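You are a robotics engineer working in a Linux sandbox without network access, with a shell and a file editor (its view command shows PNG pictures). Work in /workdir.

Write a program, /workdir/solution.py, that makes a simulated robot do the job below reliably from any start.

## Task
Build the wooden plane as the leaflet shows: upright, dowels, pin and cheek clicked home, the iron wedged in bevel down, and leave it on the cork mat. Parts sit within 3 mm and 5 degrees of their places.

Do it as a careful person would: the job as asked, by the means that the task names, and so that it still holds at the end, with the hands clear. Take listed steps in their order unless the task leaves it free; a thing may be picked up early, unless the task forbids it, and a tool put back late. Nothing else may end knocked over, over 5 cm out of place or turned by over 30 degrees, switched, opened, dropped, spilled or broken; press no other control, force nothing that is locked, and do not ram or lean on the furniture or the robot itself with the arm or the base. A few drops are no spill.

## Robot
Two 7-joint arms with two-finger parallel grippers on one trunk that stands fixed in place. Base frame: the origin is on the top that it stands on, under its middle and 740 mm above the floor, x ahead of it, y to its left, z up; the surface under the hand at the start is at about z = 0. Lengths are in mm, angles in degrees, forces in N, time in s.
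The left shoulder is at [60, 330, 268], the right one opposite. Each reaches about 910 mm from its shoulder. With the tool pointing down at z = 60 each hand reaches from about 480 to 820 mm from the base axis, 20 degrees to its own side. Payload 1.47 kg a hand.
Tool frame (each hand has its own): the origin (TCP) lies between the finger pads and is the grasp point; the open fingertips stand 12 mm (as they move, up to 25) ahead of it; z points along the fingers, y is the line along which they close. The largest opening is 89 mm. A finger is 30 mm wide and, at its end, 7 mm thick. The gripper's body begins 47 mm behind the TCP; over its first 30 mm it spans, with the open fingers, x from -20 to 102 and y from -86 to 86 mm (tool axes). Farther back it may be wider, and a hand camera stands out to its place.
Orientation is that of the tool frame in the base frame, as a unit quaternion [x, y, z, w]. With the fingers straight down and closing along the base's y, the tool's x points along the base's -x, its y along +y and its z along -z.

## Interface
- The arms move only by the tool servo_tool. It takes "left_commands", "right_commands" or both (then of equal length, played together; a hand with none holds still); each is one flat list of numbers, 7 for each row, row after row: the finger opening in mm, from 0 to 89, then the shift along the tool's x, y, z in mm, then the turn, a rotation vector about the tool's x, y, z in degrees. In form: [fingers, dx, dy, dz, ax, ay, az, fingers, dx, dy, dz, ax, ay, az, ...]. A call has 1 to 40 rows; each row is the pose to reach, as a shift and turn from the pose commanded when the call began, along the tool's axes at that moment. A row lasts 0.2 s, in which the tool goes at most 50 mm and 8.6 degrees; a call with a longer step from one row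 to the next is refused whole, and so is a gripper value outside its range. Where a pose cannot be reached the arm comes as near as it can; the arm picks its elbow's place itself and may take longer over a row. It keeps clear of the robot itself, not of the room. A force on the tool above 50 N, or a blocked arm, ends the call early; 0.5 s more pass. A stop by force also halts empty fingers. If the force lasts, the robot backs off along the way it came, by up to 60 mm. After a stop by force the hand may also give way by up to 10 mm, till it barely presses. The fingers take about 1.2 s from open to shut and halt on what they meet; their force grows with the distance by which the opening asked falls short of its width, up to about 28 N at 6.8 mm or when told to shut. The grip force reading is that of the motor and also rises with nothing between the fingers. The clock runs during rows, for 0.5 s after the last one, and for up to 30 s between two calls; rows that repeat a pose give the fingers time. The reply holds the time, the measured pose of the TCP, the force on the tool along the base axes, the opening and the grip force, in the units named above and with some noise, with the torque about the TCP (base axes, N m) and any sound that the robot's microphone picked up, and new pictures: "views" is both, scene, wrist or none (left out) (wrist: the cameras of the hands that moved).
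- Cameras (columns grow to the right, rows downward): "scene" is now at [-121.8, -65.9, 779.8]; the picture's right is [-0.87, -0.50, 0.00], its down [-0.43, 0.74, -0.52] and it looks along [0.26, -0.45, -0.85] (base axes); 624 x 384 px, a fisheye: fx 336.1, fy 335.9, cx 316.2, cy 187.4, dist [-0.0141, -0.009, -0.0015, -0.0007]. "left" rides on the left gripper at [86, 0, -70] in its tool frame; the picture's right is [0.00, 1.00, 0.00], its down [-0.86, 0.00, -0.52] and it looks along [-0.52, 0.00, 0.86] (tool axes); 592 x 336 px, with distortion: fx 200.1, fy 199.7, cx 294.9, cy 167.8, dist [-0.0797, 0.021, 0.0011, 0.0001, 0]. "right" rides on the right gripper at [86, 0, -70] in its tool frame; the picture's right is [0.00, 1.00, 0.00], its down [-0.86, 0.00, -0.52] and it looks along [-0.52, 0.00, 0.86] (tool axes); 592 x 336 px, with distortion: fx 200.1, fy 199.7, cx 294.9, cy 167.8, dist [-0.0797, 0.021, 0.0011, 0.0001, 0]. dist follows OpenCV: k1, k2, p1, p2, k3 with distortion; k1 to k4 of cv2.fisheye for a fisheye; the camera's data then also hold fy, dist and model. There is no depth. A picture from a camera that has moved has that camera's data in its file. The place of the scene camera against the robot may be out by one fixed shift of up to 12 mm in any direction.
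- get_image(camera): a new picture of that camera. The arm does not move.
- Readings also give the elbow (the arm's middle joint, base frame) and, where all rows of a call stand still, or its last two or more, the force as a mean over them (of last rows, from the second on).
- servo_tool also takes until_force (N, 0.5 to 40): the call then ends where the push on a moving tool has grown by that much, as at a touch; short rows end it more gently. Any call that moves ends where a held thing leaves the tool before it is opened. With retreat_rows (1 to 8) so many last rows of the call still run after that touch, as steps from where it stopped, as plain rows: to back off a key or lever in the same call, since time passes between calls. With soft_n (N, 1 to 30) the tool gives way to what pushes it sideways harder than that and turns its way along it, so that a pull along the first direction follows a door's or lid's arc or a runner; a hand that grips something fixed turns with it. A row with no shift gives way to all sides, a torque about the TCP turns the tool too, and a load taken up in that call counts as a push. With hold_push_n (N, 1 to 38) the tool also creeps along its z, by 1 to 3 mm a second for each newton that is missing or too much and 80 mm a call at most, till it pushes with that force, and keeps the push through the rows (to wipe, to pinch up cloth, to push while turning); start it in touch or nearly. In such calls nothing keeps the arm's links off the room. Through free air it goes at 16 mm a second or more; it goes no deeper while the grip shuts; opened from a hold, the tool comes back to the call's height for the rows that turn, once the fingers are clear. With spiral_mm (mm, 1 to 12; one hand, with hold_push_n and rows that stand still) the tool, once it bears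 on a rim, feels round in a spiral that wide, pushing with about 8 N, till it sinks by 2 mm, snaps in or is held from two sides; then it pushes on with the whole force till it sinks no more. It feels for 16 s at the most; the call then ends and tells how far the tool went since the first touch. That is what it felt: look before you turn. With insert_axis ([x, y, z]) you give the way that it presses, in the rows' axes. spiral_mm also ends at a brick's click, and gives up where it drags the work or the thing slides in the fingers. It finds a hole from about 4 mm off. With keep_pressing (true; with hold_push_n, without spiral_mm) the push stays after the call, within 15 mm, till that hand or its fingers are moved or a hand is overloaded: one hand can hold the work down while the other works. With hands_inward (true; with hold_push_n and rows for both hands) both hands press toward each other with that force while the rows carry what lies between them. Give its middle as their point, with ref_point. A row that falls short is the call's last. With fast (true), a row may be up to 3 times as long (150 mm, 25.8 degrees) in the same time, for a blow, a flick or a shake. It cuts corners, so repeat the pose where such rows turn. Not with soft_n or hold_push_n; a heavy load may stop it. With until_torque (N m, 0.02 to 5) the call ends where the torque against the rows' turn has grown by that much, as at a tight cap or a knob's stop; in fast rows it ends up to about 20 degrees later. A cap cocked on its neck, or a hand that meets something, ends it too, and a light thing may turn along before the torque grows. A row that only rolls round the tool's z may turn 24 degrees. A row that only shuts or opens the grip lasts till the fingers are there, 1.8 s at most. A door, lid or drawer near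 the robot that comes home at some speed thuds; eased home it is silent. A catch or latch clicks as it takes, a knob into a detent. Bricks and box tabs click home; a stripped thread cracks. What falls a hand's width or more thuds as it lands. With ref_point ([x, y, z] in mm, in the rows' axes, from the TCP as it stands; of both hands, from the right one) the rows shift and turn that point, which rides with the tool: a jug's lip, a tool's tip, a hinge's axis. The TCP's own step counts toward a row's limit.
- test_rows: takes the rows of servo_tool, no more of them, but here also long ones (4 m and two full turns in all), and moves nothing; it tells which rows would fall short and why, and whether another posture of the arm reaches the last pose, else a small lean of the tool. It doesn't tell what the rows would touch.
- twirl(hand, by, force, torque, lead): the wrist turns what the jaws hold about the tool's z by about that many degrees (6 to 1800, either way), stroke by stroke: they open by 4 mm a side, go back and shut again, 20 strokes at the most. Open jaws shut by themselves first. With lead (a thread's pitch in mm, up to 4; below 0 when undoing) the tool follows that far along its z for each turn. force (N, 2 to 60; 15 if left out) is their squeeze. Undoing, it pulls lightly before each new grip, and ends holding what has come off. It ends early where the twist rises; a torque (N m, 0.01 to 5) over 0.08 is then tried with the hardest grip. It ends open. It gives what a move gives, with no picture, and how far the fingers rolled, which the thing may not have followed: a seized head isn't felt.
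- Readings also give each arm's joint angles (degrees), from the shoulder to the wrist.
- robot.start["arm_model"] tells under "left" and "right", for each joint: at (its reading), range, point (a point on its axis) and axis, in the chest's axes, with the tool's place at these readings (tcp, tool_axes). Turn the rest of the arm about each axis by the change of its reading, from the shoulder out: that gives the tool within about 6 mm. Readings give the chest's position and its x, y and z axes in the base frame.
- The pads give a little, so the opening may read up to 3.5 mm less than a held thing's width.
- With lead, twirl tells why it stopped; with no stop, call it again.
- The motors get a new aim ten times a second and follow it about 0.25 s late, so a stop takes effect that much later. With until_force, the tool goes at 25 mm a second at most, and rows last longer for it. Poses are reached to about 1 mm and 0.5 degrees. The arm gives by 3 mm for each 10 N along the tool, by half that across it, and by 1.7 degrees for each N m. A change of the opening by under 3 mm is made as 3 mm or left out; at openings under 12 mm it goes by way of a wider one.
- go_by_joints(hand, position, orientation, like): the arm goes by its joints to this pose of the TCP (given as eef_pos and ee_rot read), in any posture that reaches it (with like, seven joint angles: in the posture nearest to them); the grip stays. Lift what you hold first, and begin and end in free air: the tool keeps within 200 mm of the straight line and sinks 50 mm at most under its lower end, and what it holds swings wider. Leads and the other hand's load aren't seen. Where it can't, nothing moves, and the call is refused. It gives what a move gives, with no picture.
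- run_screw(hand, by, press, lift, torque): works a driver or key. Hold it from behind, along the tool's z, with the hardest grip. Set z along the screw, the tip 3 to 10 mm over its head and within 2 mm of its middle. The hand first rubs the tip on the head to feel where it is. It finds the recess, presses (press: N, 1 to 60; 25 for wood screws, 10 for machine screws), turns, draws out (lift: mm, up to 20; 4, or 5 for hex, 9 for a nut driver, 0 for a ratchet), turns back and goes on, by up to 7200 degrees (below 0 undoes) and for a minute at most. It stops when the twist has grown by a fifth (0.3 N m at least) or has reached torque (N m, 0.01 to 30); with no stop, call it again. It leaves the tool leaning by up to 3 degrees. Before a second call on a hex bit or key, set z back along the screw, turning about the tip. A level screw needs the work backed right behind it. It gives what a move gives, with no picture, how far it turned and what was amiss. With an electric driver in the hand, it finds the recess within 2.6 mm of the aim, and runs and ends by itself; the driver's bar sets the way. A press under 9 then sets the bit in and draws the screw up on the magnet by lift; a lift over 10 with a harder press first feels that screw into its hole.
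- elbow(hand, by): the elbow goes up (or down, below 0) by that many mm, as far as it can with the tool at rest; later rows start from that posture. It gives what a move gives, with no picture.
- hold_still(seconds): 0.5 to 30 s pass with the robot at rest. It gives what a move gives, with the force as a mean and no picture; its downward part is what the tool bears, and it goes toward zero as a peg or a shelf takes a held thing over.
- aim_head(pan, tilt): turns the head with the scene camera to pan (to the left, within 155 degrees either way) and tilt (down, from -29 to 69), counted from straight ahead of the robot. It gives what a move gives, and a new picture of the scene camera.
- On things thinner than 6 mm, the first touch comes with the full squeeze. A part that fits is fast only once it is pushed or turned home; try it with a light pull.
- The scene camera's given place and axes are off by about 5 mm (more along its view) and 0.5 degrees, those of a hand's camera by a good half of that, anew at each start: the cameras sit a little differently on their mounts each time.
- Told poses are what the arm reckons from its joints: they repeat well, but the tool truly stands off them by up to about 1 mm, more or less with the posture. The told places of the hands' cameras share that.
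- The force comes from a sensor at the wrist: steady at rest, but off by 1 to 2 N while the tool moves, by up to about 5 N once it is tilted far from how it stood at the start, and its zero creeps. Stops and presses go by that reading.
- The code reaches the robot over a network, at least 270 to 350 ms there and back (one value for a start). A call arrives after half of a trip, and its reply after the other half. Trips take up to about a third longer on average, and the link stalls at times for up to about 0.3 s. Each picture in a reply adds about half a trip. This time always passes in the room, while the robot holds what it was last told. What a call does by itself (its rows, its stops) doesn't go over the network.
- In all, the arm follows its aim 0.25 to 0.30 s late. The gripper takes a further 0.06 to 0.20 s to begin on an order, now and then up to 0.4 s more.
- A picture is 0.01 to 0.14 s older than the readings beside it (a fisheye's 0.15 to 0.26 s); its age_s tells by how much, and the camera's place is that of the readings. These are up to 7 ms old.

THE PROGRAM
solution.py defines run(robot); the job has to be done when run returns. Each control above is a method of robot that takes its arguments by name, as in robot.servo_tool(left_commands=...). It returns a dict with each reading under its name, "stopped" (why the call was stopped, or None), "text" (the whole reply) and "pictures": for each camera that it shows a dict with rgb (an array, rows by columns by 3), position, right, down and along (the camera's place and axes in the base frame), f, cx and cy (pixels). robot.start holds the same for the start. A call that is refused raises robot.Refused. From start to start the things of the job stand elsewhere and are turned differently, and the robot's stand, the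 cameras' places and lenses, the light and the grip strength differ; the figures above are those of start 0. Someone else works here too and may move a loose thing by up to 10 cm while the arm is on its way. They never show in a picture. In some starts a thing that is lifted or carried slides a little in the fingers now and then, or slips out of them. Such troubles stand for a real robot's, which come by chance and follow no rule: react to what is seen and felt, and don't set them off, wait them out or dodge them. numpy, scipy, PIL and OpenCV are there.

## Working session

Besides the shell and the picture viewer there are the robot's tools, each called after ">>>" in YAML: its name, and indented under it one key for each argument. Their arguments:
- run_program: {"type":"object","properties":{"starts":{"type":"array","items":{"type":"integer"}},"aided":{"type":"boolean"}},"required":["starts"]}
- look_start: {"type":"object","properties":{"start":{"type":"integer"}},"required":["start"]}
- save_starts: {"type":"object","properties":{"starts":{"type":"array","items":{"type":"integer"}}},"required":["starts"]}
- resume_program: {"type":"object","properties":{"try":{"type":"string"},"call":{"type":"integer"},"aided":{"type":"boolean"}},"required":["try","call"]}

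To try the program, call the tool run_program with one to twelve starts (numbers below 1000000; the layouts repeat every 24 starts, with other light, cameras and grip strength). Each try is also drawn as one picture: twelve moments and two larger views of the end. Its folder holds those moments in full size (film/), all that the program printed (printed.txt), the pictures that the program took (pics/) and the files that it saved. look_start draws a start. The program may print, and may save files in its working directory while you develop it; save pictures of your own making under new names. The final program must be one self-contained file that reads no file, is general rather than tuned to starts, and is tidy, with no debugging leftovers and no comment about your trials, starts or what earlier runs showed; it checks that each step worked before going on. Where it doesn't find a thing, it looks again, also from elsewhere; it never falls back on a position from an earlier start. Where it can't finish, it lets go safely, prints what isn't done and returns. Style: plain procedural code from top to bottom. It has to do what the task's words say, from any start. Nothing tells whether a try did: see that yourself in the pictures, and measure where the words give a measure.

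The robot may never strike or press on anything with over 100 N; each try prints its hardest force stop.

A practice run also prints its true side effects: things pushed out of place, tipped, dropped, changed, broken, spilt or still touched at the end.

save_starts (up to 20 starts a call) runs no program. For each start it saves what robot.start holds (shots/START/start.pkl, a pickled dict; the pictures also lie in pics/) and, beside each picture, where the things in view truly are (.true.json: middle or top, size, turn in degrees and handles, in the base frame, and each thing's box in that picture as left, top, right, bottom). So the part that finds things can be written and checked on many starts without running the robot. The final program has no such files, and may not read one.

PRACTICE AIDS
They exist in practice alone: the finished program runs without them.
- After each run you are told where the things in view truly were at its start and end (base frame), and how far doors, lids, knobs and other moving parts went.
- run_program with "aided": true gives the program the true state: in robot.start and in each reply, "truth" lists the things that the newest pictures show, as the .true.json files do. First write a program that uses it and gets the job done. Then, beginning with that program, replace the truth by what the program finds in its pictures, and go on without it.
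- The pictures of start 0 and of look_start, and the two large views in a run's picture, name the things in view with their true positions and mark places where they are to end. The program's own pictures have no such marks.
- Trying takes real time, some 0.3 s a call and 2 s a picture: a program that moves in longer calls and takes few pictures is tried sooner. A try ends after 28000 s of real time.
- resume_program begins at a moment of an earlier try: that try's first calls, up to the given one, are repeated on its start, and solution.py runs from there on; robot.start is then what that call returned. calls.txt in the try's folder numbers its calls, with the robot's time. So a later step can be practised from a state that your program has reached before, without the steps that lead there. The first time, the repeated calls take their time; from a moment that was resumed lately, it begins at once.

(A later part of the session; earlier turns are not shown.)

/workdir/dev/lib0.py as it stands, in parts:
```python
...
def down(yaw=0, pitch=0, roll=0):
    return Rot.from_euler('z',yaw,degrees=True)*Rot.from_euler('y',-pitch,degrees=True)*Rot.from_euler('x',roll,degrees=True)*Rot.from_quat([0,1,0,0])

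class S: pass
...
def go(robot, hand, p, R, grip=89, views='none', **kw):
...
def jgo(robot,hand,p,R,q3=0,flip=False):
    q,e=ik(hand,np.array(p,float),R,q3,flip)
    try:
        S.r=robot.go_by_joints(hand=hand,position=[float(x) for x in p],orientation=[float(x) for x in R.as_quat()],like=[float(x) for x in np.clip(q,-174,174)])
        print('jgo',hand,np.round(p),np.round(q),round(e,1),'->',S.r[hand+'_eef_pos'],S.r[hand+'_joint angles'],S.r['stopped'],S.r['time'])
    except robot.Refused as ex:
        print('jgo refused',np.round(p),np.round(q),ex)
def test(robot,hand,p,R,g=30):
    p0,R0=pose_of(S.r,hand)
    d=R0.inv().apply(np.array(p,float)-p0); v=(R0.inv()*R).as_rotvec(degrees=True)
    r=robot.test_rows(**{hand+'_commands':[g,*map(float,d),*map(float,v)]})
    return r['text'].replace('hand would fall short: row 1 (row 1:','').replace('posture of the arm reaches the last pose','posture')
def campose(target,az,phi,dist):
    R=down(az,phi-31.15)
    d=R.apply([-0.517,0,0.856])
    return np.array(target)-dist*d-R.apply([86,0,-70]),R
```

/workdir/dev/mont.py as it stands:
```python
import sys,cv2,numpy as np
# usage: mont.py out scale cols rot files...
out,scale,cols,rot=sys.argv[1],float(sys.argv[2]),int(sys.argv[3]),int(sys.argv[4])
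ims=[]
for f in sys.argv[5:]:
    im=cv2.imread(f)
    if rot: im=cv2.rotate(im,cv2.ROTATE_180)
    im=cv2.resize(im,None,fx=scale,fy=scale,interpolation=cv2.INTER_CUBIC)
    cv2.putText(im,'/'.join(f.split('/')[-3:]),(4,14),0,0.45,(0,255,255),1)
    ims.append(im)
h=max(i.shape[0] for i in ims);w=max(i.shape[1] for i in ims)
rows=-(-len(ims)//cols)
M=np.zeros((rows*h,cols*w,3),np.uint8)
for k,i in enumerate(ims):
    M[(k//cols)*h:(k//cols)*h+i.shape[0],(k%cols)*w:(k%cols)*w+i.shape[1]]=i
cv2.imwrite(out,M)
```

>>> run_program:
  starts: [2]

```text
start 2: the program ran to its end; ended at 68 s after 28 calls; force stops 0; side effects: none; picture: runs/007_start2/film.png
truly, at the start (base frame, mm): cork mat top [165.0, -330.0, 4.0], turned -90.0 degrees; cherry plane cheek middle [210.0, -329.0, 9.0], turned -94.0 degrees; heel block middle [191.0, -115.0, 20.0], turned -82.0 degrees; toe block middle [53.0, -147.0, 20.0], turned -92.0 degrees; thick plane iron middle [255.0, -586.0, 18.0], turned -90.0 degrees; plane wedge middle [185.0, -586.0, 21.0], turned -90.0 degrees; plane dowel middle [288.0, -26.0, 36.0], turned -97.0 degrees; plane dowel middle [284.0, -59.0, 36.0], turned -97.0 degrees; plane dowel middle [275.0, -127.0, 36.0], turned -97.0 degrees; plane dowel middle [270.0, -160.0, 36.0], turned -97.0 degrees; brass cross pin middle [279.0, -93.0, 36.0], turned -97.0 degrees; walnut plane cheek middle [73.0, -600.0, 5.0], turned -80.0 degrees; ribbed rest middle [220.0, -586.0, 8.0], turned -90.0 degrees; dowel block middle [279.0, -93.0, 12.0], turned -97.0 degrees; wooden plane leaflet middle [508.0, -321.0, 133.0], turned -94.0 degrees; raised panel middle [225.0, 108.0, 9.0], turned -90.0 degrees
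truly, at the end (base frame, mm): cork mat top [165.0, -330.0, 4.0], turned -90.0 degrees; cherry plane cheek middle [210.0, -329.0, 9.0], turned -94.0 degrees; heel block middle [191.0, -115.0, 20.0], turned -82.0 degrees; toe block middle [53.0, -147.0, 20.0], turned -92.0 degrees; thick plane iron middle [255.0, -586.0, 18.0], turned -90.0 degrees; plane wedge middle [185.0, -586.0, 21.0], turned -90.0 degrees; plane dowel middle [288.0, -26.0, 36.0], turned -97.0 degrees; plane dowel middle [284.0, -59.0, 36.0], turned -97.0 degrees; plane dowel middle [275.0, -127.0, 36.0], turned -97.0 degrees; plane dowel middle [270.0, -160.0, 36.0], turned -97.0 degrees; brass cross pin middle [279.0, -93.0, 36.0], turned -97.0 degrees; walnut plane cheek middle [73.0, -600.0, 5.0], turned -80.0 degrees; dowel block middle [279.0, -93.0, 12.0], turned -97.0 degrees; turned door knob middle [65.0, 86.0, 32.0], turned -90.0 degrees; raised panel middle [225.0, 108.0, 9.0], turned -90.0 degrees; peg block middle [65.0, 145.0, 13.0], turned -90.0 degrees
.2, -31.9] None err 0.2
right [ 290 -330  100] -> [290.3, -330.1, 99.7] [-43.0, -54.6, 50.8, 170.1, 46.2, 61.3, -34.4] None err 0.2
right [ 290 -200  150] -> [290.1, -199.5, 149.9] [-30.1, -63.4, 55.2, 158.5, 48.9, 76.7, -12.3] None err 0.3
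right [269. -93. 116.] -> [269.0, -93.1, 116.4] [-20.9, -68.2, 71.4, 154.8, 63.9, 71.5, 3.8] None err 0.4
right [ 169. -115.  103.] -> [169.4, -115.6, 102.6] [49.1, -47.1, 35.0, 175.9, 13.5, 42.3, 65.5] None err 0.4
right [ 216. -106.  110.] -> [217.3, -105.5, 109.9] [42.0, -18.3, 8.1, 154.9, 11.6, 55.7, 22.1] None err 0.4
right [ 190 -100  140] -> [189.4, -100.1, 140.4] [42.8, -37.8, 18.6, 163.6, 14.3, 53.5, 49.1] None err 0.2
right [ 100 -100  130] -> [99.5, -99.7, 129.8] [63.6, -45.6, 18.9, 169.5, 16.0, 55.6, 23.0] None err 0.3
right [  53. -134.  114.] -> [54.0, -134.1, 114.6] [78.8, -43.0, 14.2, 170.0, 10.7, 61.9, -7.6] None err 0.4
right [ 191. -128.  114.] -> [190.6, -127.7, 113.7] [59.1, -49.9, -10.0, 178.1, -0.9, 42.7, -37.3] None err 0.3
............................................................................................................................................................................................................................................................................................................................................................................................................................................................................................................................................................................................................................................................................................................................................................................................................................................................................................................................................................................................................................................................................................................................................................................................................................................................................................................................................................................................................................................................................................................................................................
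```

```bash
cd /workdir/runs/007_start2; cut -c1-130 printed.txt | head -22; cd /workdir;  P=runs/007_start2/pics; python3 dev/mont.py /tmp/m.png 1.1 3 0 $(ls $P/*.png | grep -v 000_)
```

```text
left [330 150 400] -> [329.9, 150.5, 400.1] [27.3, -27.9, 4.4, 114.8, 2.1, 93.0, -148.7] None err 0.1
jgo right [ 200 -600  260] [-63. -34.   0. 142.  -0.  72. -63.] 0.0 -> [199.6, -600.1, 260.0] [-62.6, -34.2, 0.0, 142.4, -0.2, 71.
right [  79. -600.  111.] -> [80.4, -599.8, 110.9] [-71.5, -31.7, -20.8, 165.7, -6.0, 44.3, -85.1] None err 0.4
right [  58. -600.   66.] -> [58.6, -599.5, 66.4] [-71.5, -22.3, -26.1, 168.1, -6.6, 33.0, -89.8] None err 0.5
right [ 200 -600  140] -> [200.3, -599.8, 140.7] [-60.2, -26.2, -2.5, 157.3, -1.3, 48.5, -62.0] None err 0.5
right [ 228. -586.   64.] -> [226.8, -585.6, 63.2] [-45.0, -16.1, -17.7, 167.2, 24.6, 22.8, -84.7] None err 0.4
right [ 161. -586.   74.] -> [161.1, -585.5, 73.6] [-57.3, -25.0, -22.5, 170.7, 13.1, 29.9, -89.3] None err 0.1
right [ 284. -586.   80.] -> [284.8, -586.4, 80.7] [-54.2, 7.3, 16.1, 134.8, -21.8, 63.2, -23.5] None err 0.4
right [ 223. -586.   85.] -> [222.2, -585.7, 85.2] [-57.1, -1.1, 12.4, 144.5, -22.3, 60.2, -29.5] None err 0.4
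right [ 250 -600  150] -> [251.0, -600.6, 150.2] [-58.9, -20.9, 4.2, 151.4, 1.8, 49.6, -56.1] None err 0.3
right [ 220. -567.   93.] -> [219.7, -566.7, 93.2] [-74.0, -35.0, 32.3, 174.8, 15.5, 24.9, 31.7] None err 0.2
right [ 220. -626.   91.] -> [220.2, -620.7, 90.2] [-84.4, -0.9, 19.2, 141.2, 8.7, 55.9, 18.7] None err 1.5
right [ 250 -600  150] -> [248.9, -606.5, 150.5] [-81.9, -21.2, 25.3, 149.5, 12.8, 51.7, 23.8] None err 1.6
right [ 250 -600  150] -> [250.8, -601.0, 150.0] [-66.2, -20.9, 11.3, 151.0, 5.1, 50.1, -58.6] None err 0.5
right [ 220. -570.   96.] -> [219.7, -569.3, 95.7] [-52.2, -22.3, -4.8, 162.9, -2.0, 40.0, -145.1] None err 0.5
right [ 255. -538.   73.] -> [255.3, -537.8, 73.9] [-54.0, -24.9, 13.4, 172.9, -12.0, 22.9, -120.6] None err 0.3
right [ 280 -500  200] -> [279.6, -499.8, 199.8] [-52.0, -39.2, 13.0, 154.7, 9.0, 63.9, -90.8] None err 0.1
right [ 290 -330  200] -> [289.5, -329.8, 199.1] [-44.7, -63.8, 36.3, 159.3, 32.4, 80.7, -32.5] None err 0.3
right [ 230. -329.   86.] -> [229.8, -328.9, 86.9] [-43.4, -54.6, 51.5, 170.8, 38.8, 72.2, -31.9] None err 0.2
right [ 290 -330  100] -> [290.3, -330.1, 99.7] [-43.0, -54.6, 50.8, 170.1, 46.2, 61.3, -34.4] None err 0.2
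right [ 290 -200  150] -> [290.1, -199.5, 149.9] [-30.1, -63.4, 55.2, 158.5, 48.9, 76.7, -12.3] None err 0.3
right [269. -93. 116.] -> [269.0, -93.1, 116.4] [-20.9, -68.2, 71.4, 154.8, 63.9, 71.5, 3.8] None err 0.4
```

View /tmp/m.png

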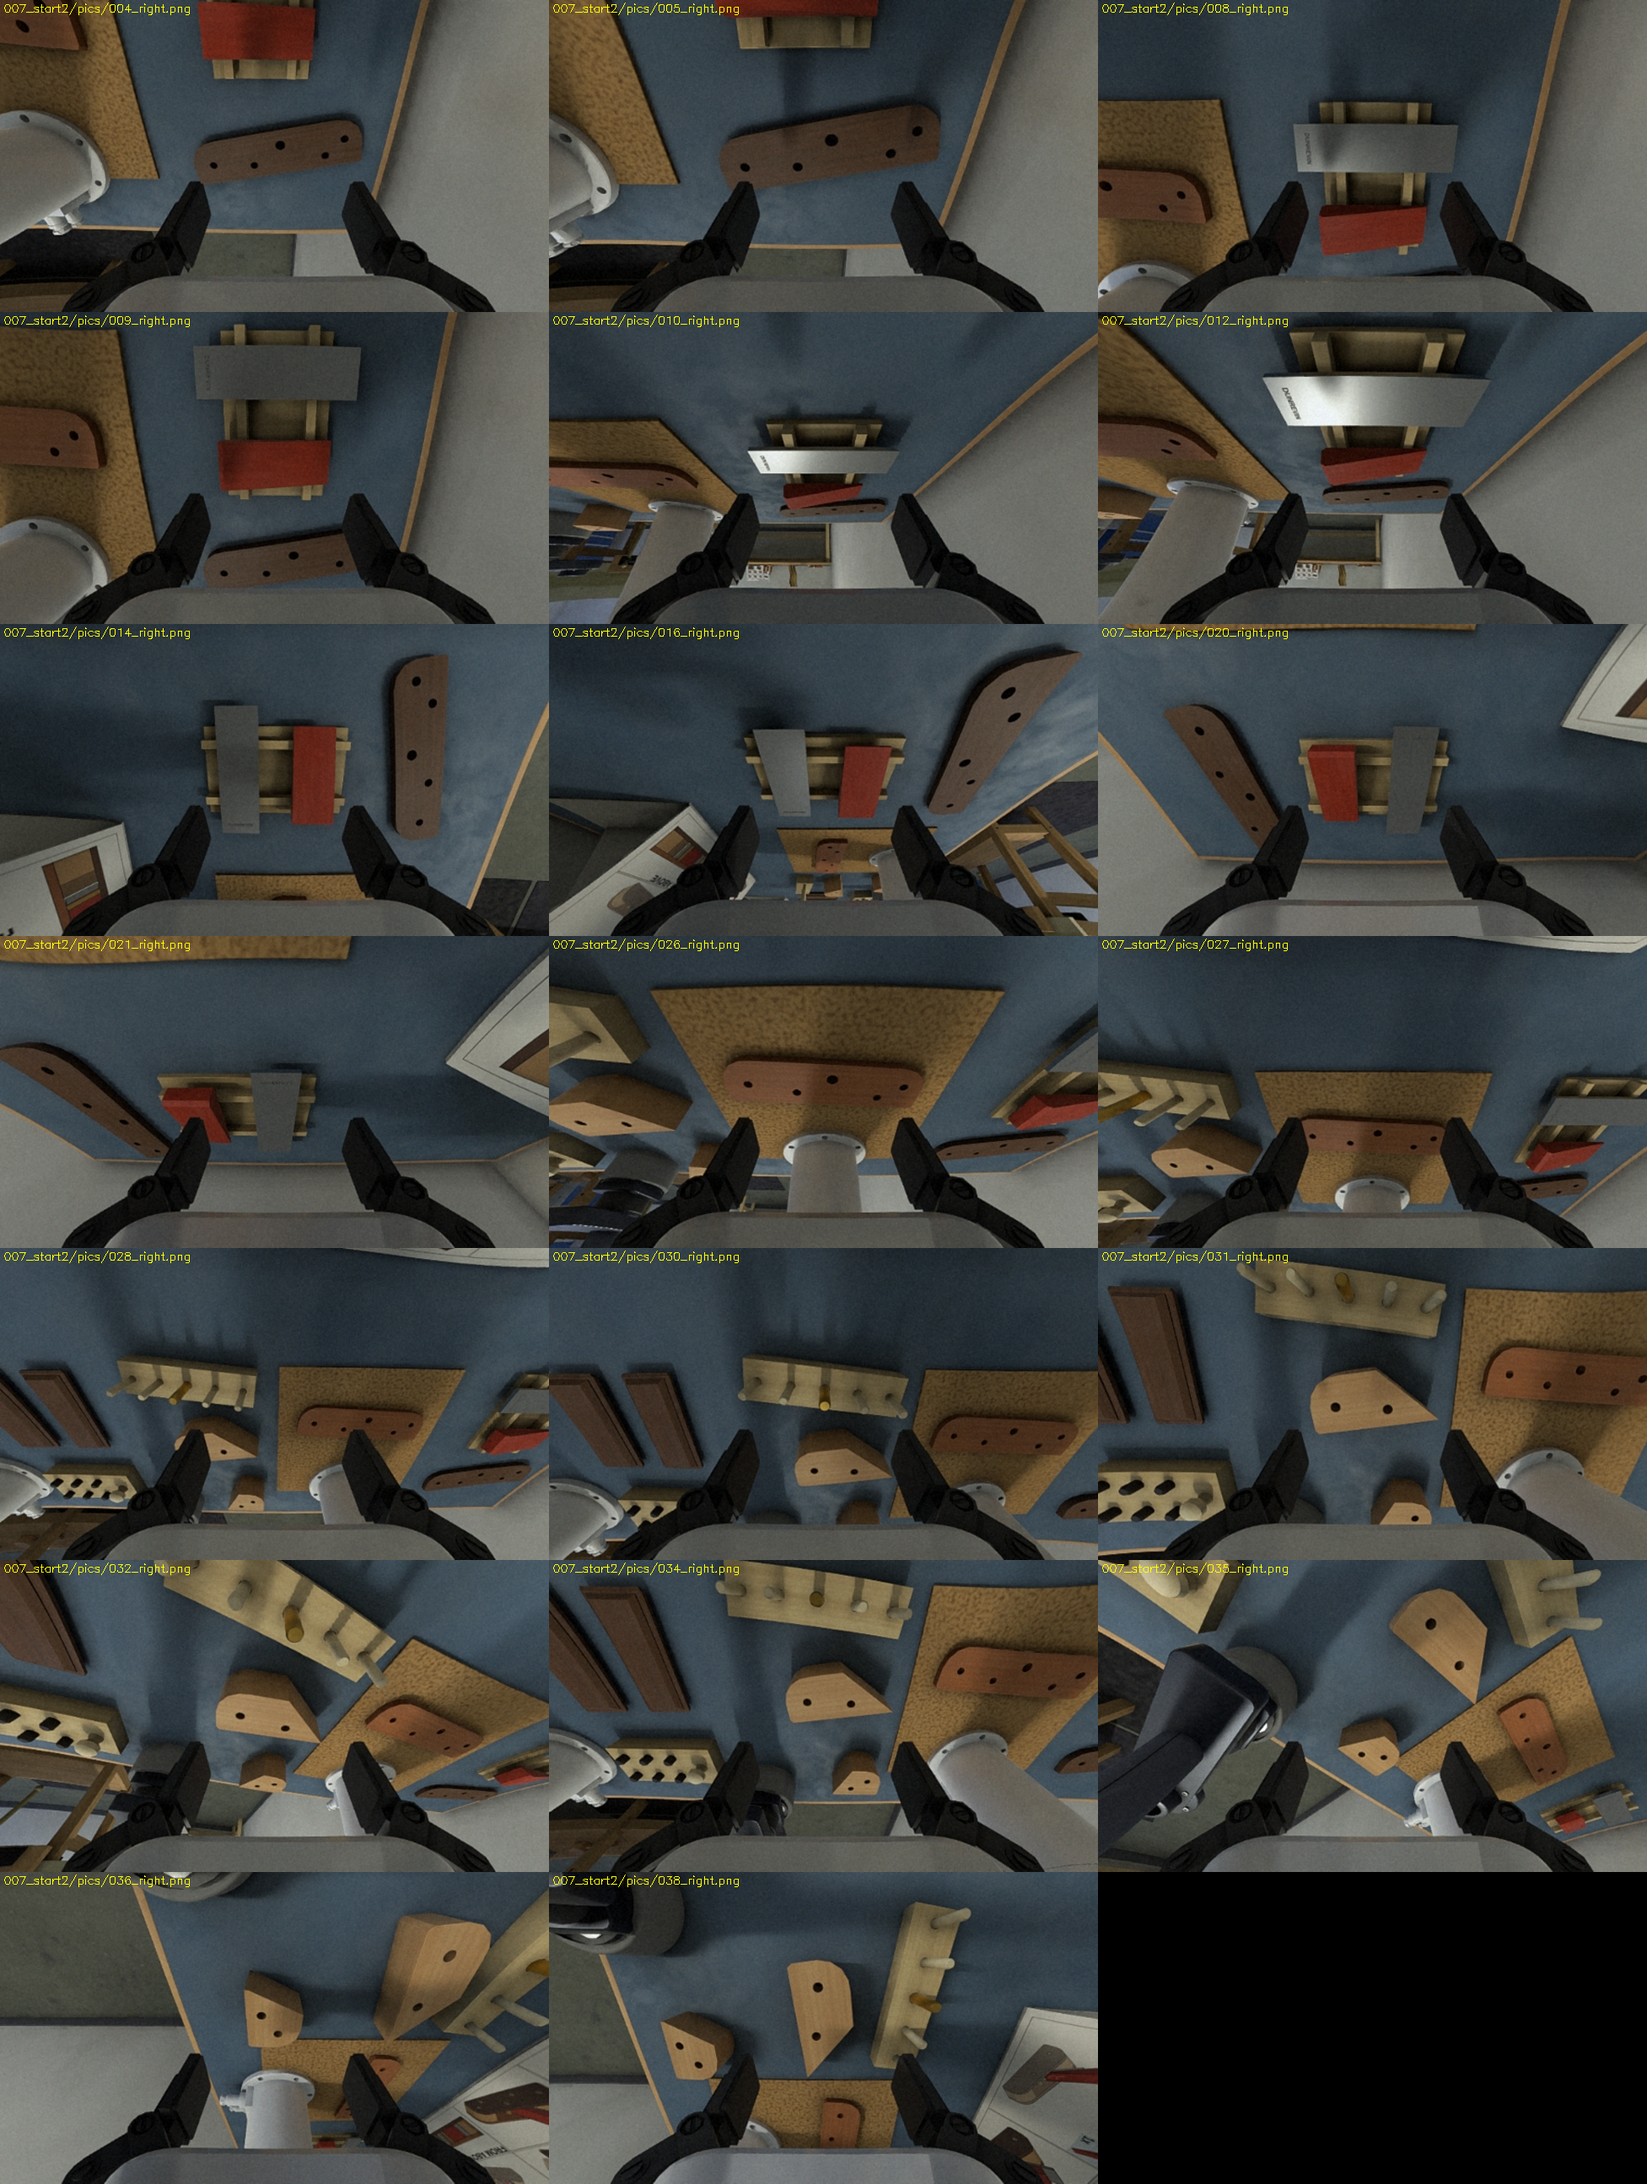

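```bash
cd /workdir; cat > dev/cam.py <<'E'
import numpy as np, cv2, json
def load(f):
    c=json.load(open(f[:-4]+'.json'))
    c={k:(np.array(v,float) if isinstance(v,list) else v) for k,v in c.items()}
    c['rgb']=cv2.imread(f)[:,:,::-1].copy()
    return c
def proj(c,P):
    P=np.asarray(P,float); d=P-c['position']
    x,y,z=d@c['right'],d@c['down'],d@c['along']
    k=c['dist']
    if c['model']=='fisheye':
        r=np.hypot(x,y)+1e-9; t=np.arctan2(r,z); s=t*(1+k[0]*t**2+k[1]*t**4+k[2]*t**6+k[3]*t**8)/r
        u,v=x*s,y*s
    else:
        z=np.maximum(z,1e-3); x,y=x/z,y/z; r2=x*x+y*y; s=1+k[0]*r2+k[1]*r2**2+k[4]*r2**3
        u=x*s+2*k[2]*x*y+k[3]*(r2+2*x*x); v=y*s+k[2]*(r2+2*y*y)+2*k[3]*x*y
    return np.stack([c['f']*u+c['cx'],c['fy']*v+c['cy']],-1)
def ortho(c,o,ex,ey,w,h,res,grid=10):
    a=np.arange(-w,w+1e-6,res); b=np.arange(h,-h-1e-6,-res)
    A,B=np.meshgrid(a,b)
    uv=proj(c,np.array(o)+A[...,None]*np.array(ex)+B[...,None]*np.array(ey)).astype(np.float32)
    im=cv2.remap(c['rgb'],uv[...,0],uv[...,1],cv2.INTER_CUBIC)[:,:,::-1].copy()
    im=np.clip(im*1.6,0,255).astype(np.uint8)
    if grid:
        for x in range(-int(w//grid)*grid,int(w)+1,grid):
            for y in range(-int(h//grid)*grid,int(h)+1,grid):
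                cv2.circle(im,(int(round((x+w)/res)),int(round((h-y)/res))),2 if x==0 or y==0 else 1,(255,255,0),-1)
    return im
def flat(c,p,yaw,w,h,res=0.15):
    a=np.radians(yaw)
    return ortho(c,p,[np.cos(a),np.sin(a),0],[-np.sin(a),np.cos(a),0],w,h,res)
def stack(ims,f):
    w=max(i.shape[1] for i in ims)
    cv2.imwrite(f,np.vstack([np.pad(i,((0,4),(0,w-i.shape[1]),(0,0))) for i in ims]))
E
cat > /tmp/a.py <<'E'
import sys; sys.path.insert(0,'dev')
from cam import *
L=lambda n:load(f'runs/007_start2/pics/{n:03d}_right.png')
stack([flat(L(5),[73,-600,9],-80,100,35,.125),flat(L(26),[210,-329,13],-94,100,35,.125),
np.hstack([flat(L(31),[191,-115,40],-82,62,35,.125),flat(L(36),[53,-147,40],-92,38,35,.125)])],'/tmp/m.png')
E
python3 /tmp/a.py
```

```text
(no output)
```

View /tmp/m.png

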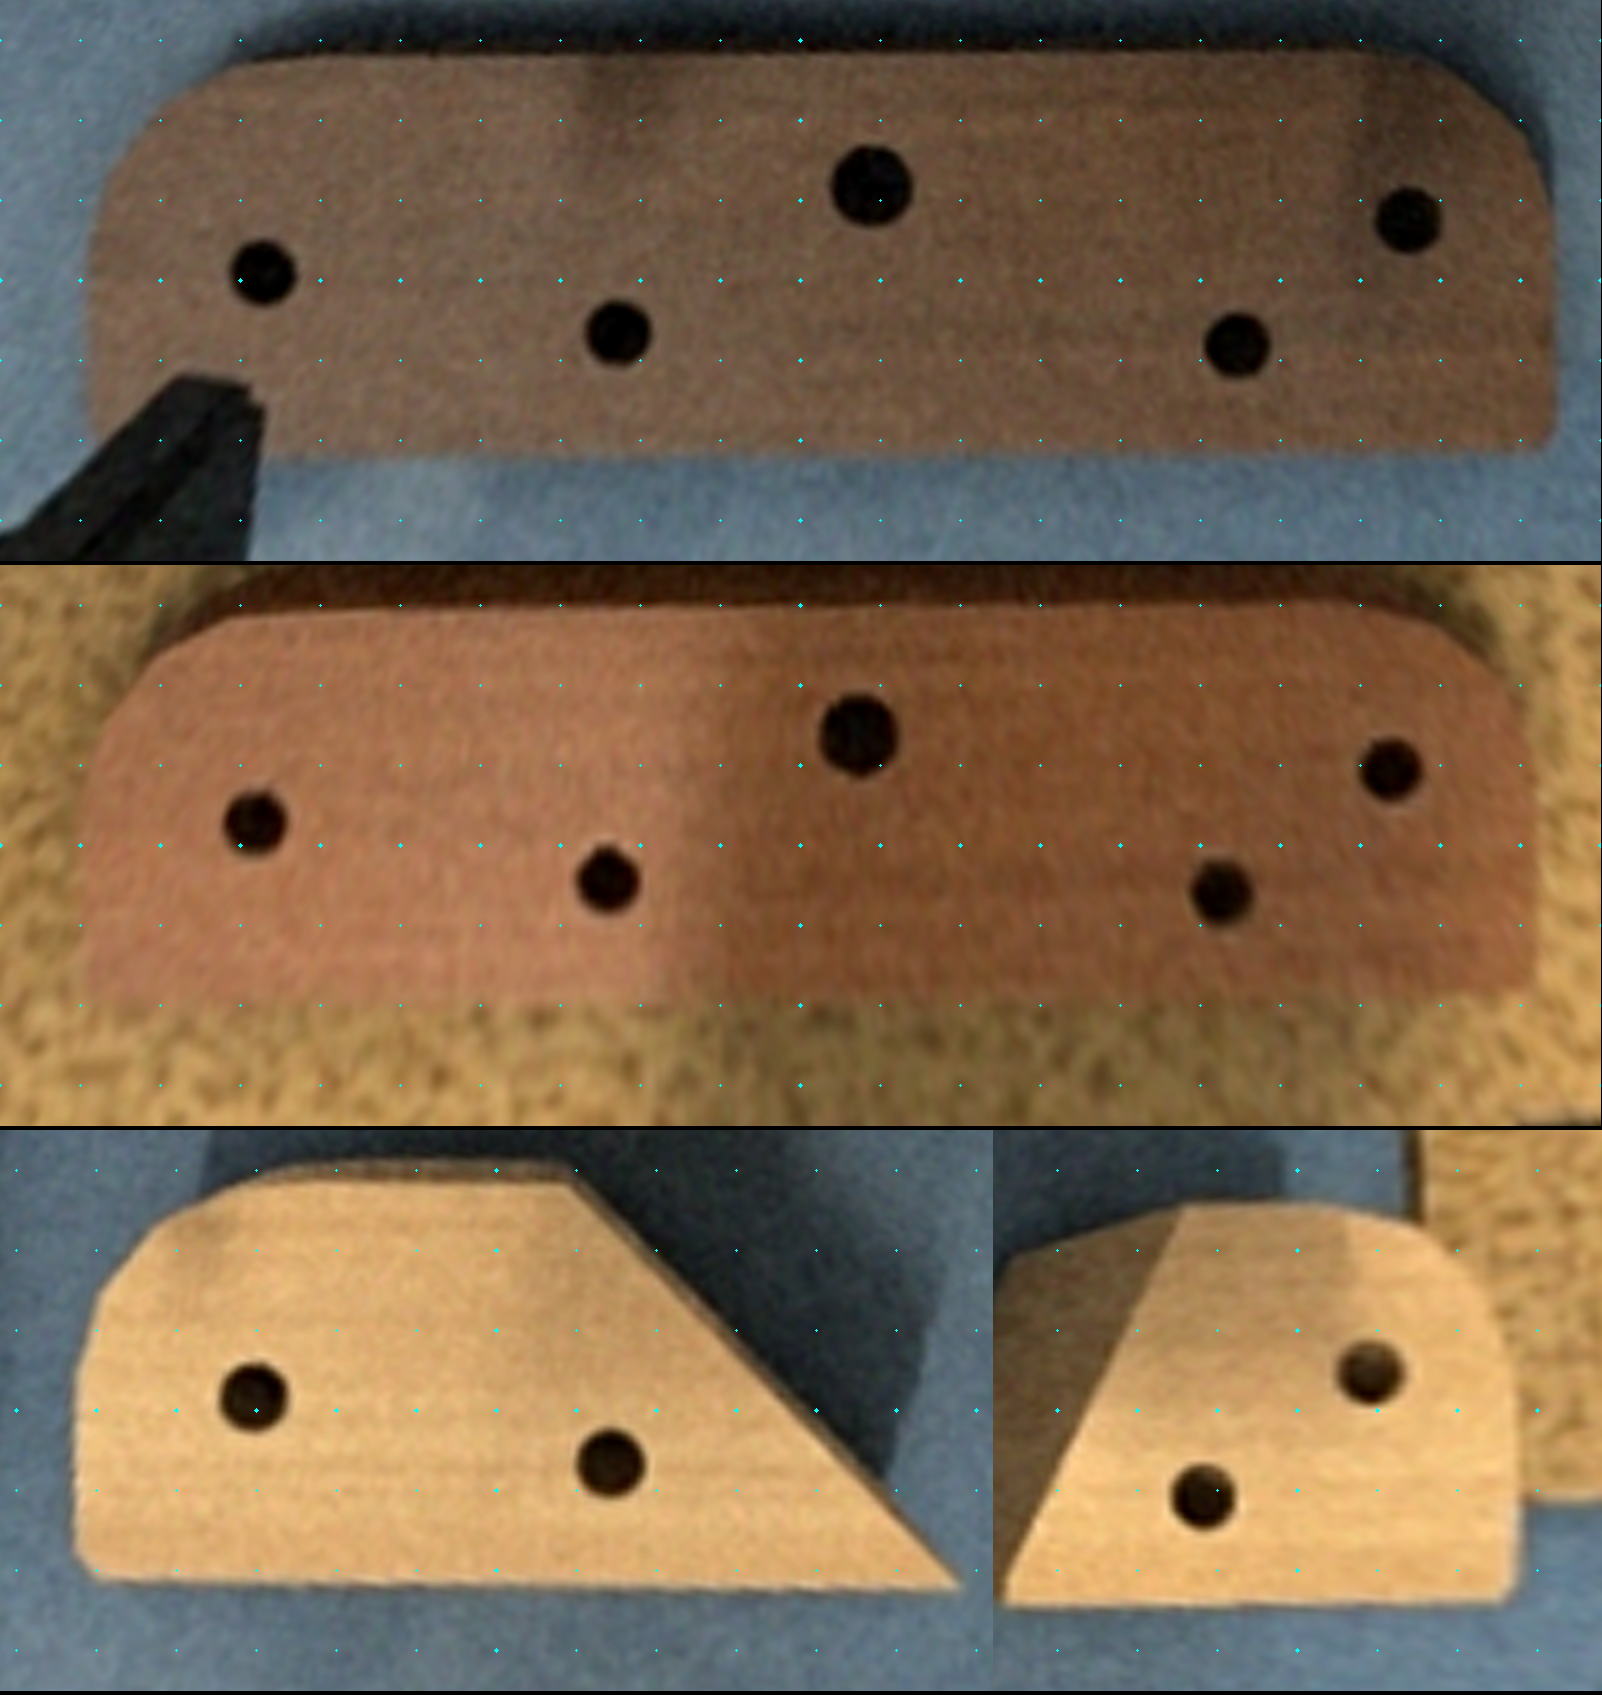

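```bash
cd /workdir; cat dev/lib0.py - > solution.py <<'E'
def run(robot):
    S.r=robot.start; S.model=robot.start['arm_model']
    go(robot,'left',[330,150,400],down(0))
    jgo(robot,'right',[200,-600,330],down(180))
    jgo(robot,'right',[280,-250,200],down(90,-30))
    for lean in (15,30,45):
      for (x,yaw) in ((168,-98),(176,-91),(184,-82),(206,-70)):
        p=np.array([x,-338,33.])-58*np.array([np.cos(np.radians(yaw)),np.sin(np.radians(yaw)),0])
        print(lean,x,test(robot,'right',p,down(yaw+180,-lean),64))
    go(robot,'right',[300,-200,330],down(90,-30))
    H=down(90,90)
    jgo(robot,'right',[330,50,330],H)
    robot.aim_head(pan=0,tilt=45)
    p,R=campose([330,0,330],-90,0,230)
    jgo(robot,'left',[330,150,500],down(-90))
    jgo(robot,'left',p,R)
    for roll in (0,90):
        for g in (89,52,8):
            go(robot,'right',[330,50,330],H*Rot.from_euler('z',roll,degrees=True),grip=g)
            robot.hold_still(seconds=1.5)
            r=robot.get_image(camera='left')
            print(roll,g,r['right_eef_pos'],r['right_ee_rot'],r['right_width'])
    robot.get_image(camera='scene')
    print('.'*1500)
E
```

```text
(no output)
```

>>> run_program:
  starts: [2]

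```text
start 2: the program crashed; ended at 34 s after 23 calls; force stops 0; side effects: none; picture: runs/008_start2/film.png
truly, at the start (base frame, mm): cork mat top [165.0, -330.0, 4.0], turned -90.0 degrees; cherry plane cheek middle [210.0, -329.0, 9.0], turned -94.0 degrees; heel block middle [191.0, -115.0, 20.0], turned -82.0 degrees; toe block middle [53.0, -147.0, 20.0], turned -92.0 degrees; thick plane iron middle [255.0, -586.0, 18.0], turned -90.0 degrees; plane wedge middle [185.0, -586.0, 21.0], turned -90.0 degrees; plane dowel middle [288.0, -26.0, 36.0], turned -97.0 degrees; plane dowel middle [284.0, -59.0, 36.0], turned -97.0 degrees; plane dowel middle [275.0, -127.0, 36.0], turned -97.0 degrees; plane dowel middle [270.0, -160.0, 36.0], turned -97.0 degrees; brass cross pin middle [279.0, -93.0, 36.0], turned -97.0 degrees; walnut plane cheek middle [73.0, -600.0, 5.0], turned -80.0 degrees; ribbed rest middle [220.0, -586.0, 8.0], turned -90.0 degrees; dowel block middle [279.0, -93.0, 12.0], turned -97.0 degrees; wooden plane leaflet middle [508.0, -321.0, 133.0], turned -94.0 degrees; raised panel middle [225.0, 108.0, 9.0], turned -90.0 degrees
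truly, at the end (base frame, mm): cork mat top [165.0, -330.0, 4.0], turned -90.0 degrees; cherry plane cheek middle [210.0, -329.0, 9.0], turned -94.0 degrees; heel block middle [191.0, -115.0, 20.0], turned -82.0 degrees; toe block middle [53.0, -147.0, 20.0], turned -92.0 degrees; thick plane iron middle [255.0, -586.0, 18.0], turned -90.0 degrees; plane wedge middle [185.0, -586.0, 21.0], turned -90.0 degrees; plane dowel middle [284.0, -59.0, 36.0], turned -97.0 degrees; brass cross pin middle [279.0, -93.0, 36.0], turned -97.0 degrees; walnut plane cheek middle [73.0, -600.0, 5.0], turned -80.0 degrees; raised panel middle [225.0, 108.0, 9.0], turned -90.0 degrees; dowel block middle [279.0, -93.0, 12.0], turned -97.0 degrees; raised panel middle [225.0, 200.0, 9.0], turned -90.0 degrees; turned door knob middle [65.0, 86.0, 32.0], turned -90.0 degrees; door peg middle [84.0, 126.0, 24.0], turned -90.0 degrees; door peg middle [84.0, 164.0, 24.0], turned -90.0 degrees; door peg middle [84.0, 202.0, 24.0], turned -90.0 degrees
osture reaches the last pose from here; it does with the tool turned by [-18.0, 21.0, -11.0] degrees about the base axes)
30 176 right  the arm would meet the robot's body; short by 19.0 mm and 0.0 degrees; no clear posture reaches the last pose from here; it does with the tool turned by [0.0, 26.0, -15.0] degrees about the base axes)
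30 184 right  the arm would meet the robot's body; short by 26.0 mm and 1.0 degrees; no clear posture reaches the last pose from here)
30 206 right  the arm would meet the robot's body; short by 24.0 mm and 3.0 degrees; no clear posture reaches the last pose from here; it does with the tool turned by [-9.0, 24.0, -15.0] degrees about the base axes)
45 168 right  the arm would meet the robot's body; short by 17.0 mm and 1.0 degrees; no clear posture reaches the last pose from here; it does with the tool turned by [-19.0, 18.0, -15.0] degrees about the base axes)
45 176 right  the arm would meet the robot's body; short by 19.0 mm and 1.0 degrees; no clear posture reaches the last pose from here; it does with the tool turned by [-21.0, 15.0, -15.0] degrees about the base axes)
45 184 right  the arm would meet the robot's body; short by 25.0 mm and 2.0 degrees; no clear posture reaches the last pose from here)
45 206 right  the arm would meet the robot's body; short by 24.0 mm and 3.0 degrees; no clear posture reaches the last pose from here; it does with the tool turned by [-7.0, 20.0, -21.0] degrees about the base axes)
right [ 300 -200  330] -> [299.6, -198.8, 330.5] [43.3, -24.2, 3.6, 124.6, -19.4, 101.5, 136.0] None err 0.3
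jgo right [330  50 330] [ 31. -19.   0. 152. 112.  68.  43.] 0.0 -> [330.0, 49.5, 330.4] [31.8, -19.6, -0.4, 152.3, 112.4, 67.4, 42.7] None 20.9
jgo left [330 150 500] [ 34. -20.   0.  91.  -0. 109. 124.] 0.0 -> [330.1, 149.8, 500.3] [31.5, -19.8, 1.6, 90.6, 0.3, 109.1, 123.2] None 29.3
jgo refused [330. -37. 456.] [ 64.  40.   0.  21. -23. 145. 138.] it found no way there; nothing moved
right [330  50 330] -> [330.7, 49.7, 329.6] [31.8, -19.3, -0.5, 152.2, 112.4, 67.5, 42.6] None err 0.2
Traceback (most recent call last):
  File "solution.py", line 89, in run
    print(roll,g,r['right_eef_pos'],r['right_ee_rot'],r['right_width'])
                 ~^^^^^^^^^^^^^^^^^
KeyError: 'right_eef_pos'
```

```bash
cd /workdir; R=$(ls -d runs/* | tail -1); cut -c1-190 $R/printed.txt | head -42; python3 dev/mont.py /tmp/m.png 1.0 3 0 $(ls $R/pics/*.png | grep -v 000_)
```

```text
left [330 150 400] -> [329.8, 150.5, 399.7] [27.3, -27.9, 4.4, 114.9, 2.1, 92.9, -148.7] None err 0.0
jgo right [ 200 -600  330] [-63. -34.   0. 131.  -0.  83. -63.] 0.0 -> [199.7, -599.7, 330.2] [-60.4, -34.4, -1.5, 131.0, -1.1, 83.2, -61.4] None 6.3
jgo right [ 280 -250  200] [ 42. -31.   0. 151. -22.  82. 139.] 0.0 -> [280.0, -250.2, 199.8] [42.5, -31.1, -0.6, 150.9, -22.1, 81.9, 139.4] None 11.3
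15 168 right  joint 4, 7 at its end (1 is at the shoulder); short by 16.0 mm and 1.0 degrees; no clear posture reaches the last pose from here)
15 176 right  the arm would meet the robot's body; short by 17.0 mm and 1.0 degrees; no clear posture reaches the last pose from here)
15 184 right  the arm would meet the robot's body; short by 28.0 mm and 2.0 degrees; no clear posture reaches the last pose from here)
15 206 right  the arm would meet the robot's body; short by 32.0 mm and 4.0 degrees; no clear posture reaches the last pose from here)
30 168 right  the arm would meet the robot's body; short by 17.0 mm and 1.0 degrees; no clear posture reaches the last pose from here; it does with the tool turned by [-18.0, 21.0, -11.0] de
30 176 right  the arm would meet the robot's body; short by 19.0 mm and 0.0 degrees; no clear posture reaches the last pose from here; it does with the tool turned by [0.0, 26.0, -15.0] degr
30 184 right  the arm would meet the robot's body; short by 26.0 mm and 1.0 degrees; no clear posture reaches the last pose from here)
30 206 right  the arm would meet the robot's body; short by 24.0 mm and 3.0 degrees; no clear posture reaches the last pose from here; it does with the tool turned by [-9.0, 24.0, -15.0] deg
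45 168 right  the arm would meet the robot's body; short by 17.0 mm and 1.0 degrees; no clear posture reaches the last pose from here; it does with the tool turned by [-19.0, 18.0, -15.0] de
45 176 right  the arm would meet the robot's body; short by 19.0 mm and 1.0 degrees; no clear posture reaches the last pose from here; it does with the tool turned by [-21.0, 15.0, -15.0] de
45 184 right  the arm would meet the robot's body; short by 25.0 mm and 2.0 degrees; no clear posture reaches the last pose from here)
45 206 right  the arm would meet the robot's body; short by 24.0 mm and 3.0 degrees; no clear posture reaches the last pose from here; it does with the tool turned by [-7.0, 20.0, -21.0] deg
right [ 300 -200  330] -> [299.6, -198.8, 330.5] [43.3, -24.2, 3.6, 124.6, -19.4, 101.5, 136.0] None err 0.3
jgo right [330  50 330] [ 31. -19.   0. 152. 112.  68.  43.] 0.0 -> [330.0, 49.5, 330.4] [31.8, -19.6, -0.4, 152.3, 112.4, 67.4, 42.7] None 20.9
jgo left [330 150 500] [ 34. -20.   0.  91.  -0. 109. 124.] 0.0 -> [330.1, 149.8, 500.3] [31.5, -19.8, 1.6, 90.6, 0.3, 109.1, 123.2] None 29.3
jgo refused [330. -37. 456.] [ 64.  40.   0.  21. -23. 145. 138.] it found no way there; nothing moved
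right [330  50 330] -> [330.7, 49.7, 329.6] [31.8, -19.3, -0.5, 152.2, 112.4, 67.5, 42.6] None err 0.2
Traceback (most recent call last):
  File "solution.py", line 89, in run
    print(roll,g,r['right_eef_pos'],r['right_ee_rot'],r['right_width'])
                 ~^^^^^^^^^^^^^^^^^
KeyError: 'right_eef_pos'
```

View /tmp/m.png

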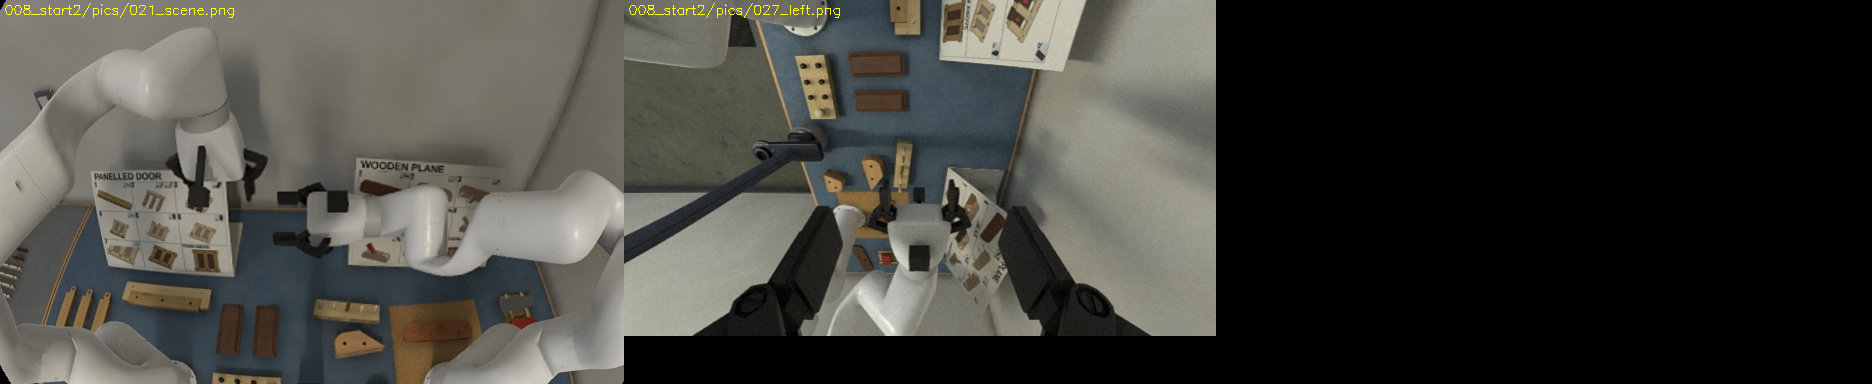

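```bash
cd /workdir; cat dev/lib0.py - > solution.py <<'E'
import re
def lean(yaw,az,a):
    ax=np.array([-np.sin(np.radians(az)),np.cos(np.radians(az)),0])
    return Rot.from_rotvec(ax*a,degrees=True)*down(yaw)
def sh(t):
    m=re.search(r'short by ([\d.]+) mm and ([\d.]+)',t)
    return (m.group(1)+'/'+m.group(2)+('J' if 'joint' in t else 'B')+('*' if 'another' in t else '')) if m else 'ok'
def run(robot):
    S.r=robot.start; S.model=robot.start['arm_model']
    go(robot,'left',[330,150,400],down(0))
    jgo(robot,'right',[200,-600,330],down(180))
    jgo(robot,'right',[280,-330,200],down(-90))
    for yaw in (-90,-180):
      for a in (35,25,45):
        go(robot,'right',[270,-330,100],lean(yaw,0,a),grip=0)
        go(robot,'right',[240,-330,60],lean(yaw,0,a),grip=0)
        print(yaw,a,[ (z,g,sh(test(robot,'right',[120,-330,z],lean(yaw,0,a),g))) for z in (30,45) for g in (0,60)])
    go(robot,'right',[270,-330,100],lean(-180,0,30),grip=0)
    go(robot,'right',[270,-330,100],lean(-90,0,30),grip=0)
    R=lean(-90,0,30)
    tip=np.array([184,-338,13.])
    p=tip-R.apply([0,0,25])
    go(robot,'right',p+[0,0,15],R,grip=0,views='wrist')
    r=go(robot,'right',p-[0,0,5],R,grip=0,until_force=5,views='wrist')
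    print(r['text'])
    p=np.array(r['right_eef_pos'])
    d=R.inv().apply([45,0,0])
    r=S.r=robot.servo_tool(right_commands=[float(x) for k in range(1,11) for x in [0,*(d*k/10),0,0,0]],views='wrist',hold_push_n=6,insert_axis=[float(x) for x in R.inv().apply([0,0,-1])])
    print(r['text'])
    p=np.array(r['right_eef_pos'])
    go(robot,'right',p+[0,0,50],R,grip=0,views='both')
    print('.'*1500)
E
```

```text
(no output)
```

>>> run_program:
  starts: [9]

```text
start 9: the program ran to its end; ended at 51 s after 45 calls; force stops 0; side effects: none; picture: runs/009_start9/film.png
truly, at the start (base frame, mm): cork mat top [165.0, -330.0, 4.0], turned -90.0 degrees; cherry plane cheek middle [168.0, -338.0, 9.0], turned -98.0 degrees; heel block middle [171.0, -124.0, 20.0], turned -88.0 degrees; toe block middle [45.0, -143.0, 20.0], turned -98.0 degrees; thick plane iron middle [234.0, -553.0, 18.0], turned -94.0 degrees; plane wedge middle [164.0, -548.0, 21.0], turned -94.0 degrees; plane dowel middle [303.0, -40.0, 36.0], turned -105.0 degrees; plane dowel middle [294.0, -73.0, 36.0], turned -105.0 degrees; plane dowel middle [277.0, -139.0, 36.0], turned -105.0 degrees; plane dowel middle [268.0, -172.0, 36.0], turned -105.0 degrees; brass cross pin middle [285.0, -106.0, 36.0], turned -105.0 degrees; walnut plane cheek middle [24.0, -581.0, 5.0], turned -75.0 degrees; dowel block middle [285.0, -106.0, 12.0], turned -105.0 degrees; ribbed rest middle [199.0, -550.0, 8.0], turned -94.0 degrees; wooden plane leaflet middle [464.0, -370.0, 133.0], turned -96.0 degrees; raised panel middle [225.0, 108.0, 9.0], turned -90.0 degrees
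truly, at the end (base frame, mm): cork mat top [165.0, -330.0, 4.0], turned -90.0 degrees; cherry plane cheek middle [186.0, -338.0, 9.0], turned -99.0 degrees; heel block middle [171.0, -124.0, 20.0], turned -88.0 degrees; toe block middle [45.0, -143.0, 20.0], turned -98.0 degrees; thick plane iron middle [234.0, -553.0, 18.0], turned -94.0 degrees; plane wedge middle [164.0, -548.0, 21.0], turned -94.0 degrees; walnut plane cheek middle [24.0, -581.0, 5.0], turned -75.0 degrees; wooden plane leaflet middle [464.0, -370.0, 133.0], turned -96.0 degrees; ribbed rest middle [199.0, -550.0, 8.0], turned -94.0 degrees; dowel block middle [285.0, -106.0, 12.0], turned -105.0 degrees; raised panel middle [225.0, 108.0, 9.0], turned -90.0 degrees; raised panel middle [225.0, 200.0, 9.0], turned -90.0 degrees; panelled door leaflet middle [479.0, 420.0, 133.0], turned -90.0 degrees
ged by as much as was asked; the commanded pose now lies on the row's line, as far along as the tool got
time: 49.3
left_eef_pos: [330.2, 149.9, 399.8]
left_ee_rot: [0.0, 1.0, 0.001, 0.0]
left_wrist_force: [0.3, 0.2, -0.3]
left_wrist_torque: [-0.04, 0.04, 0.0]
left_width: 88.7
left_grip_force: 0.1
left_joint angles: [34.0, -27.6, -0.1, 114.7, -0.1, 93.0, -146.1]
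left_elbow: [-13.9, 380.1, 552.2]
right_eef_pos: [242.3, -337.4, 32.2]
right_ee_rot: [0.683, 0.682, -0.186, -0.184]
right_wrist_force: [-0.5, 0.1, 0.3]
right_wrist_torque: [0.0, -0.11, 0.02]
right_width: 0.0
right_grip_force: 21.5
right_joint angles: [8.7, -4.5, -10.4, 160.1, -2.0, 54.6, -89.7]
right_elbow: [89.9, -335.0, 563.9]
right joints allow a turn about the tool's z of: [260.0, -80.0]
chest position: [-0.1, 0.2, 268.1]
chest axes: [[1.0, 0.0, 0.0], [0.0, 1.0, 0.0], [0.0, 0.0, 1.0]]
head pan, tilt: [-32.9, 68.3]
right [ 242. -337.   82.] -> [241.9, -338.0, 81.6] [8.2, -14.8, -10.0, 158.6, -3.4, 66.3, -88.5] None err 0.4
............................................................................................................................................................................................................................................................................................................................................................................................................................................................................................................................................................................................................................................................................................................................................................................................................................................................................................................................................................................................................................................................................................................................................................................................................................................................................................................................................................................................................................................................................................................................................................
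```

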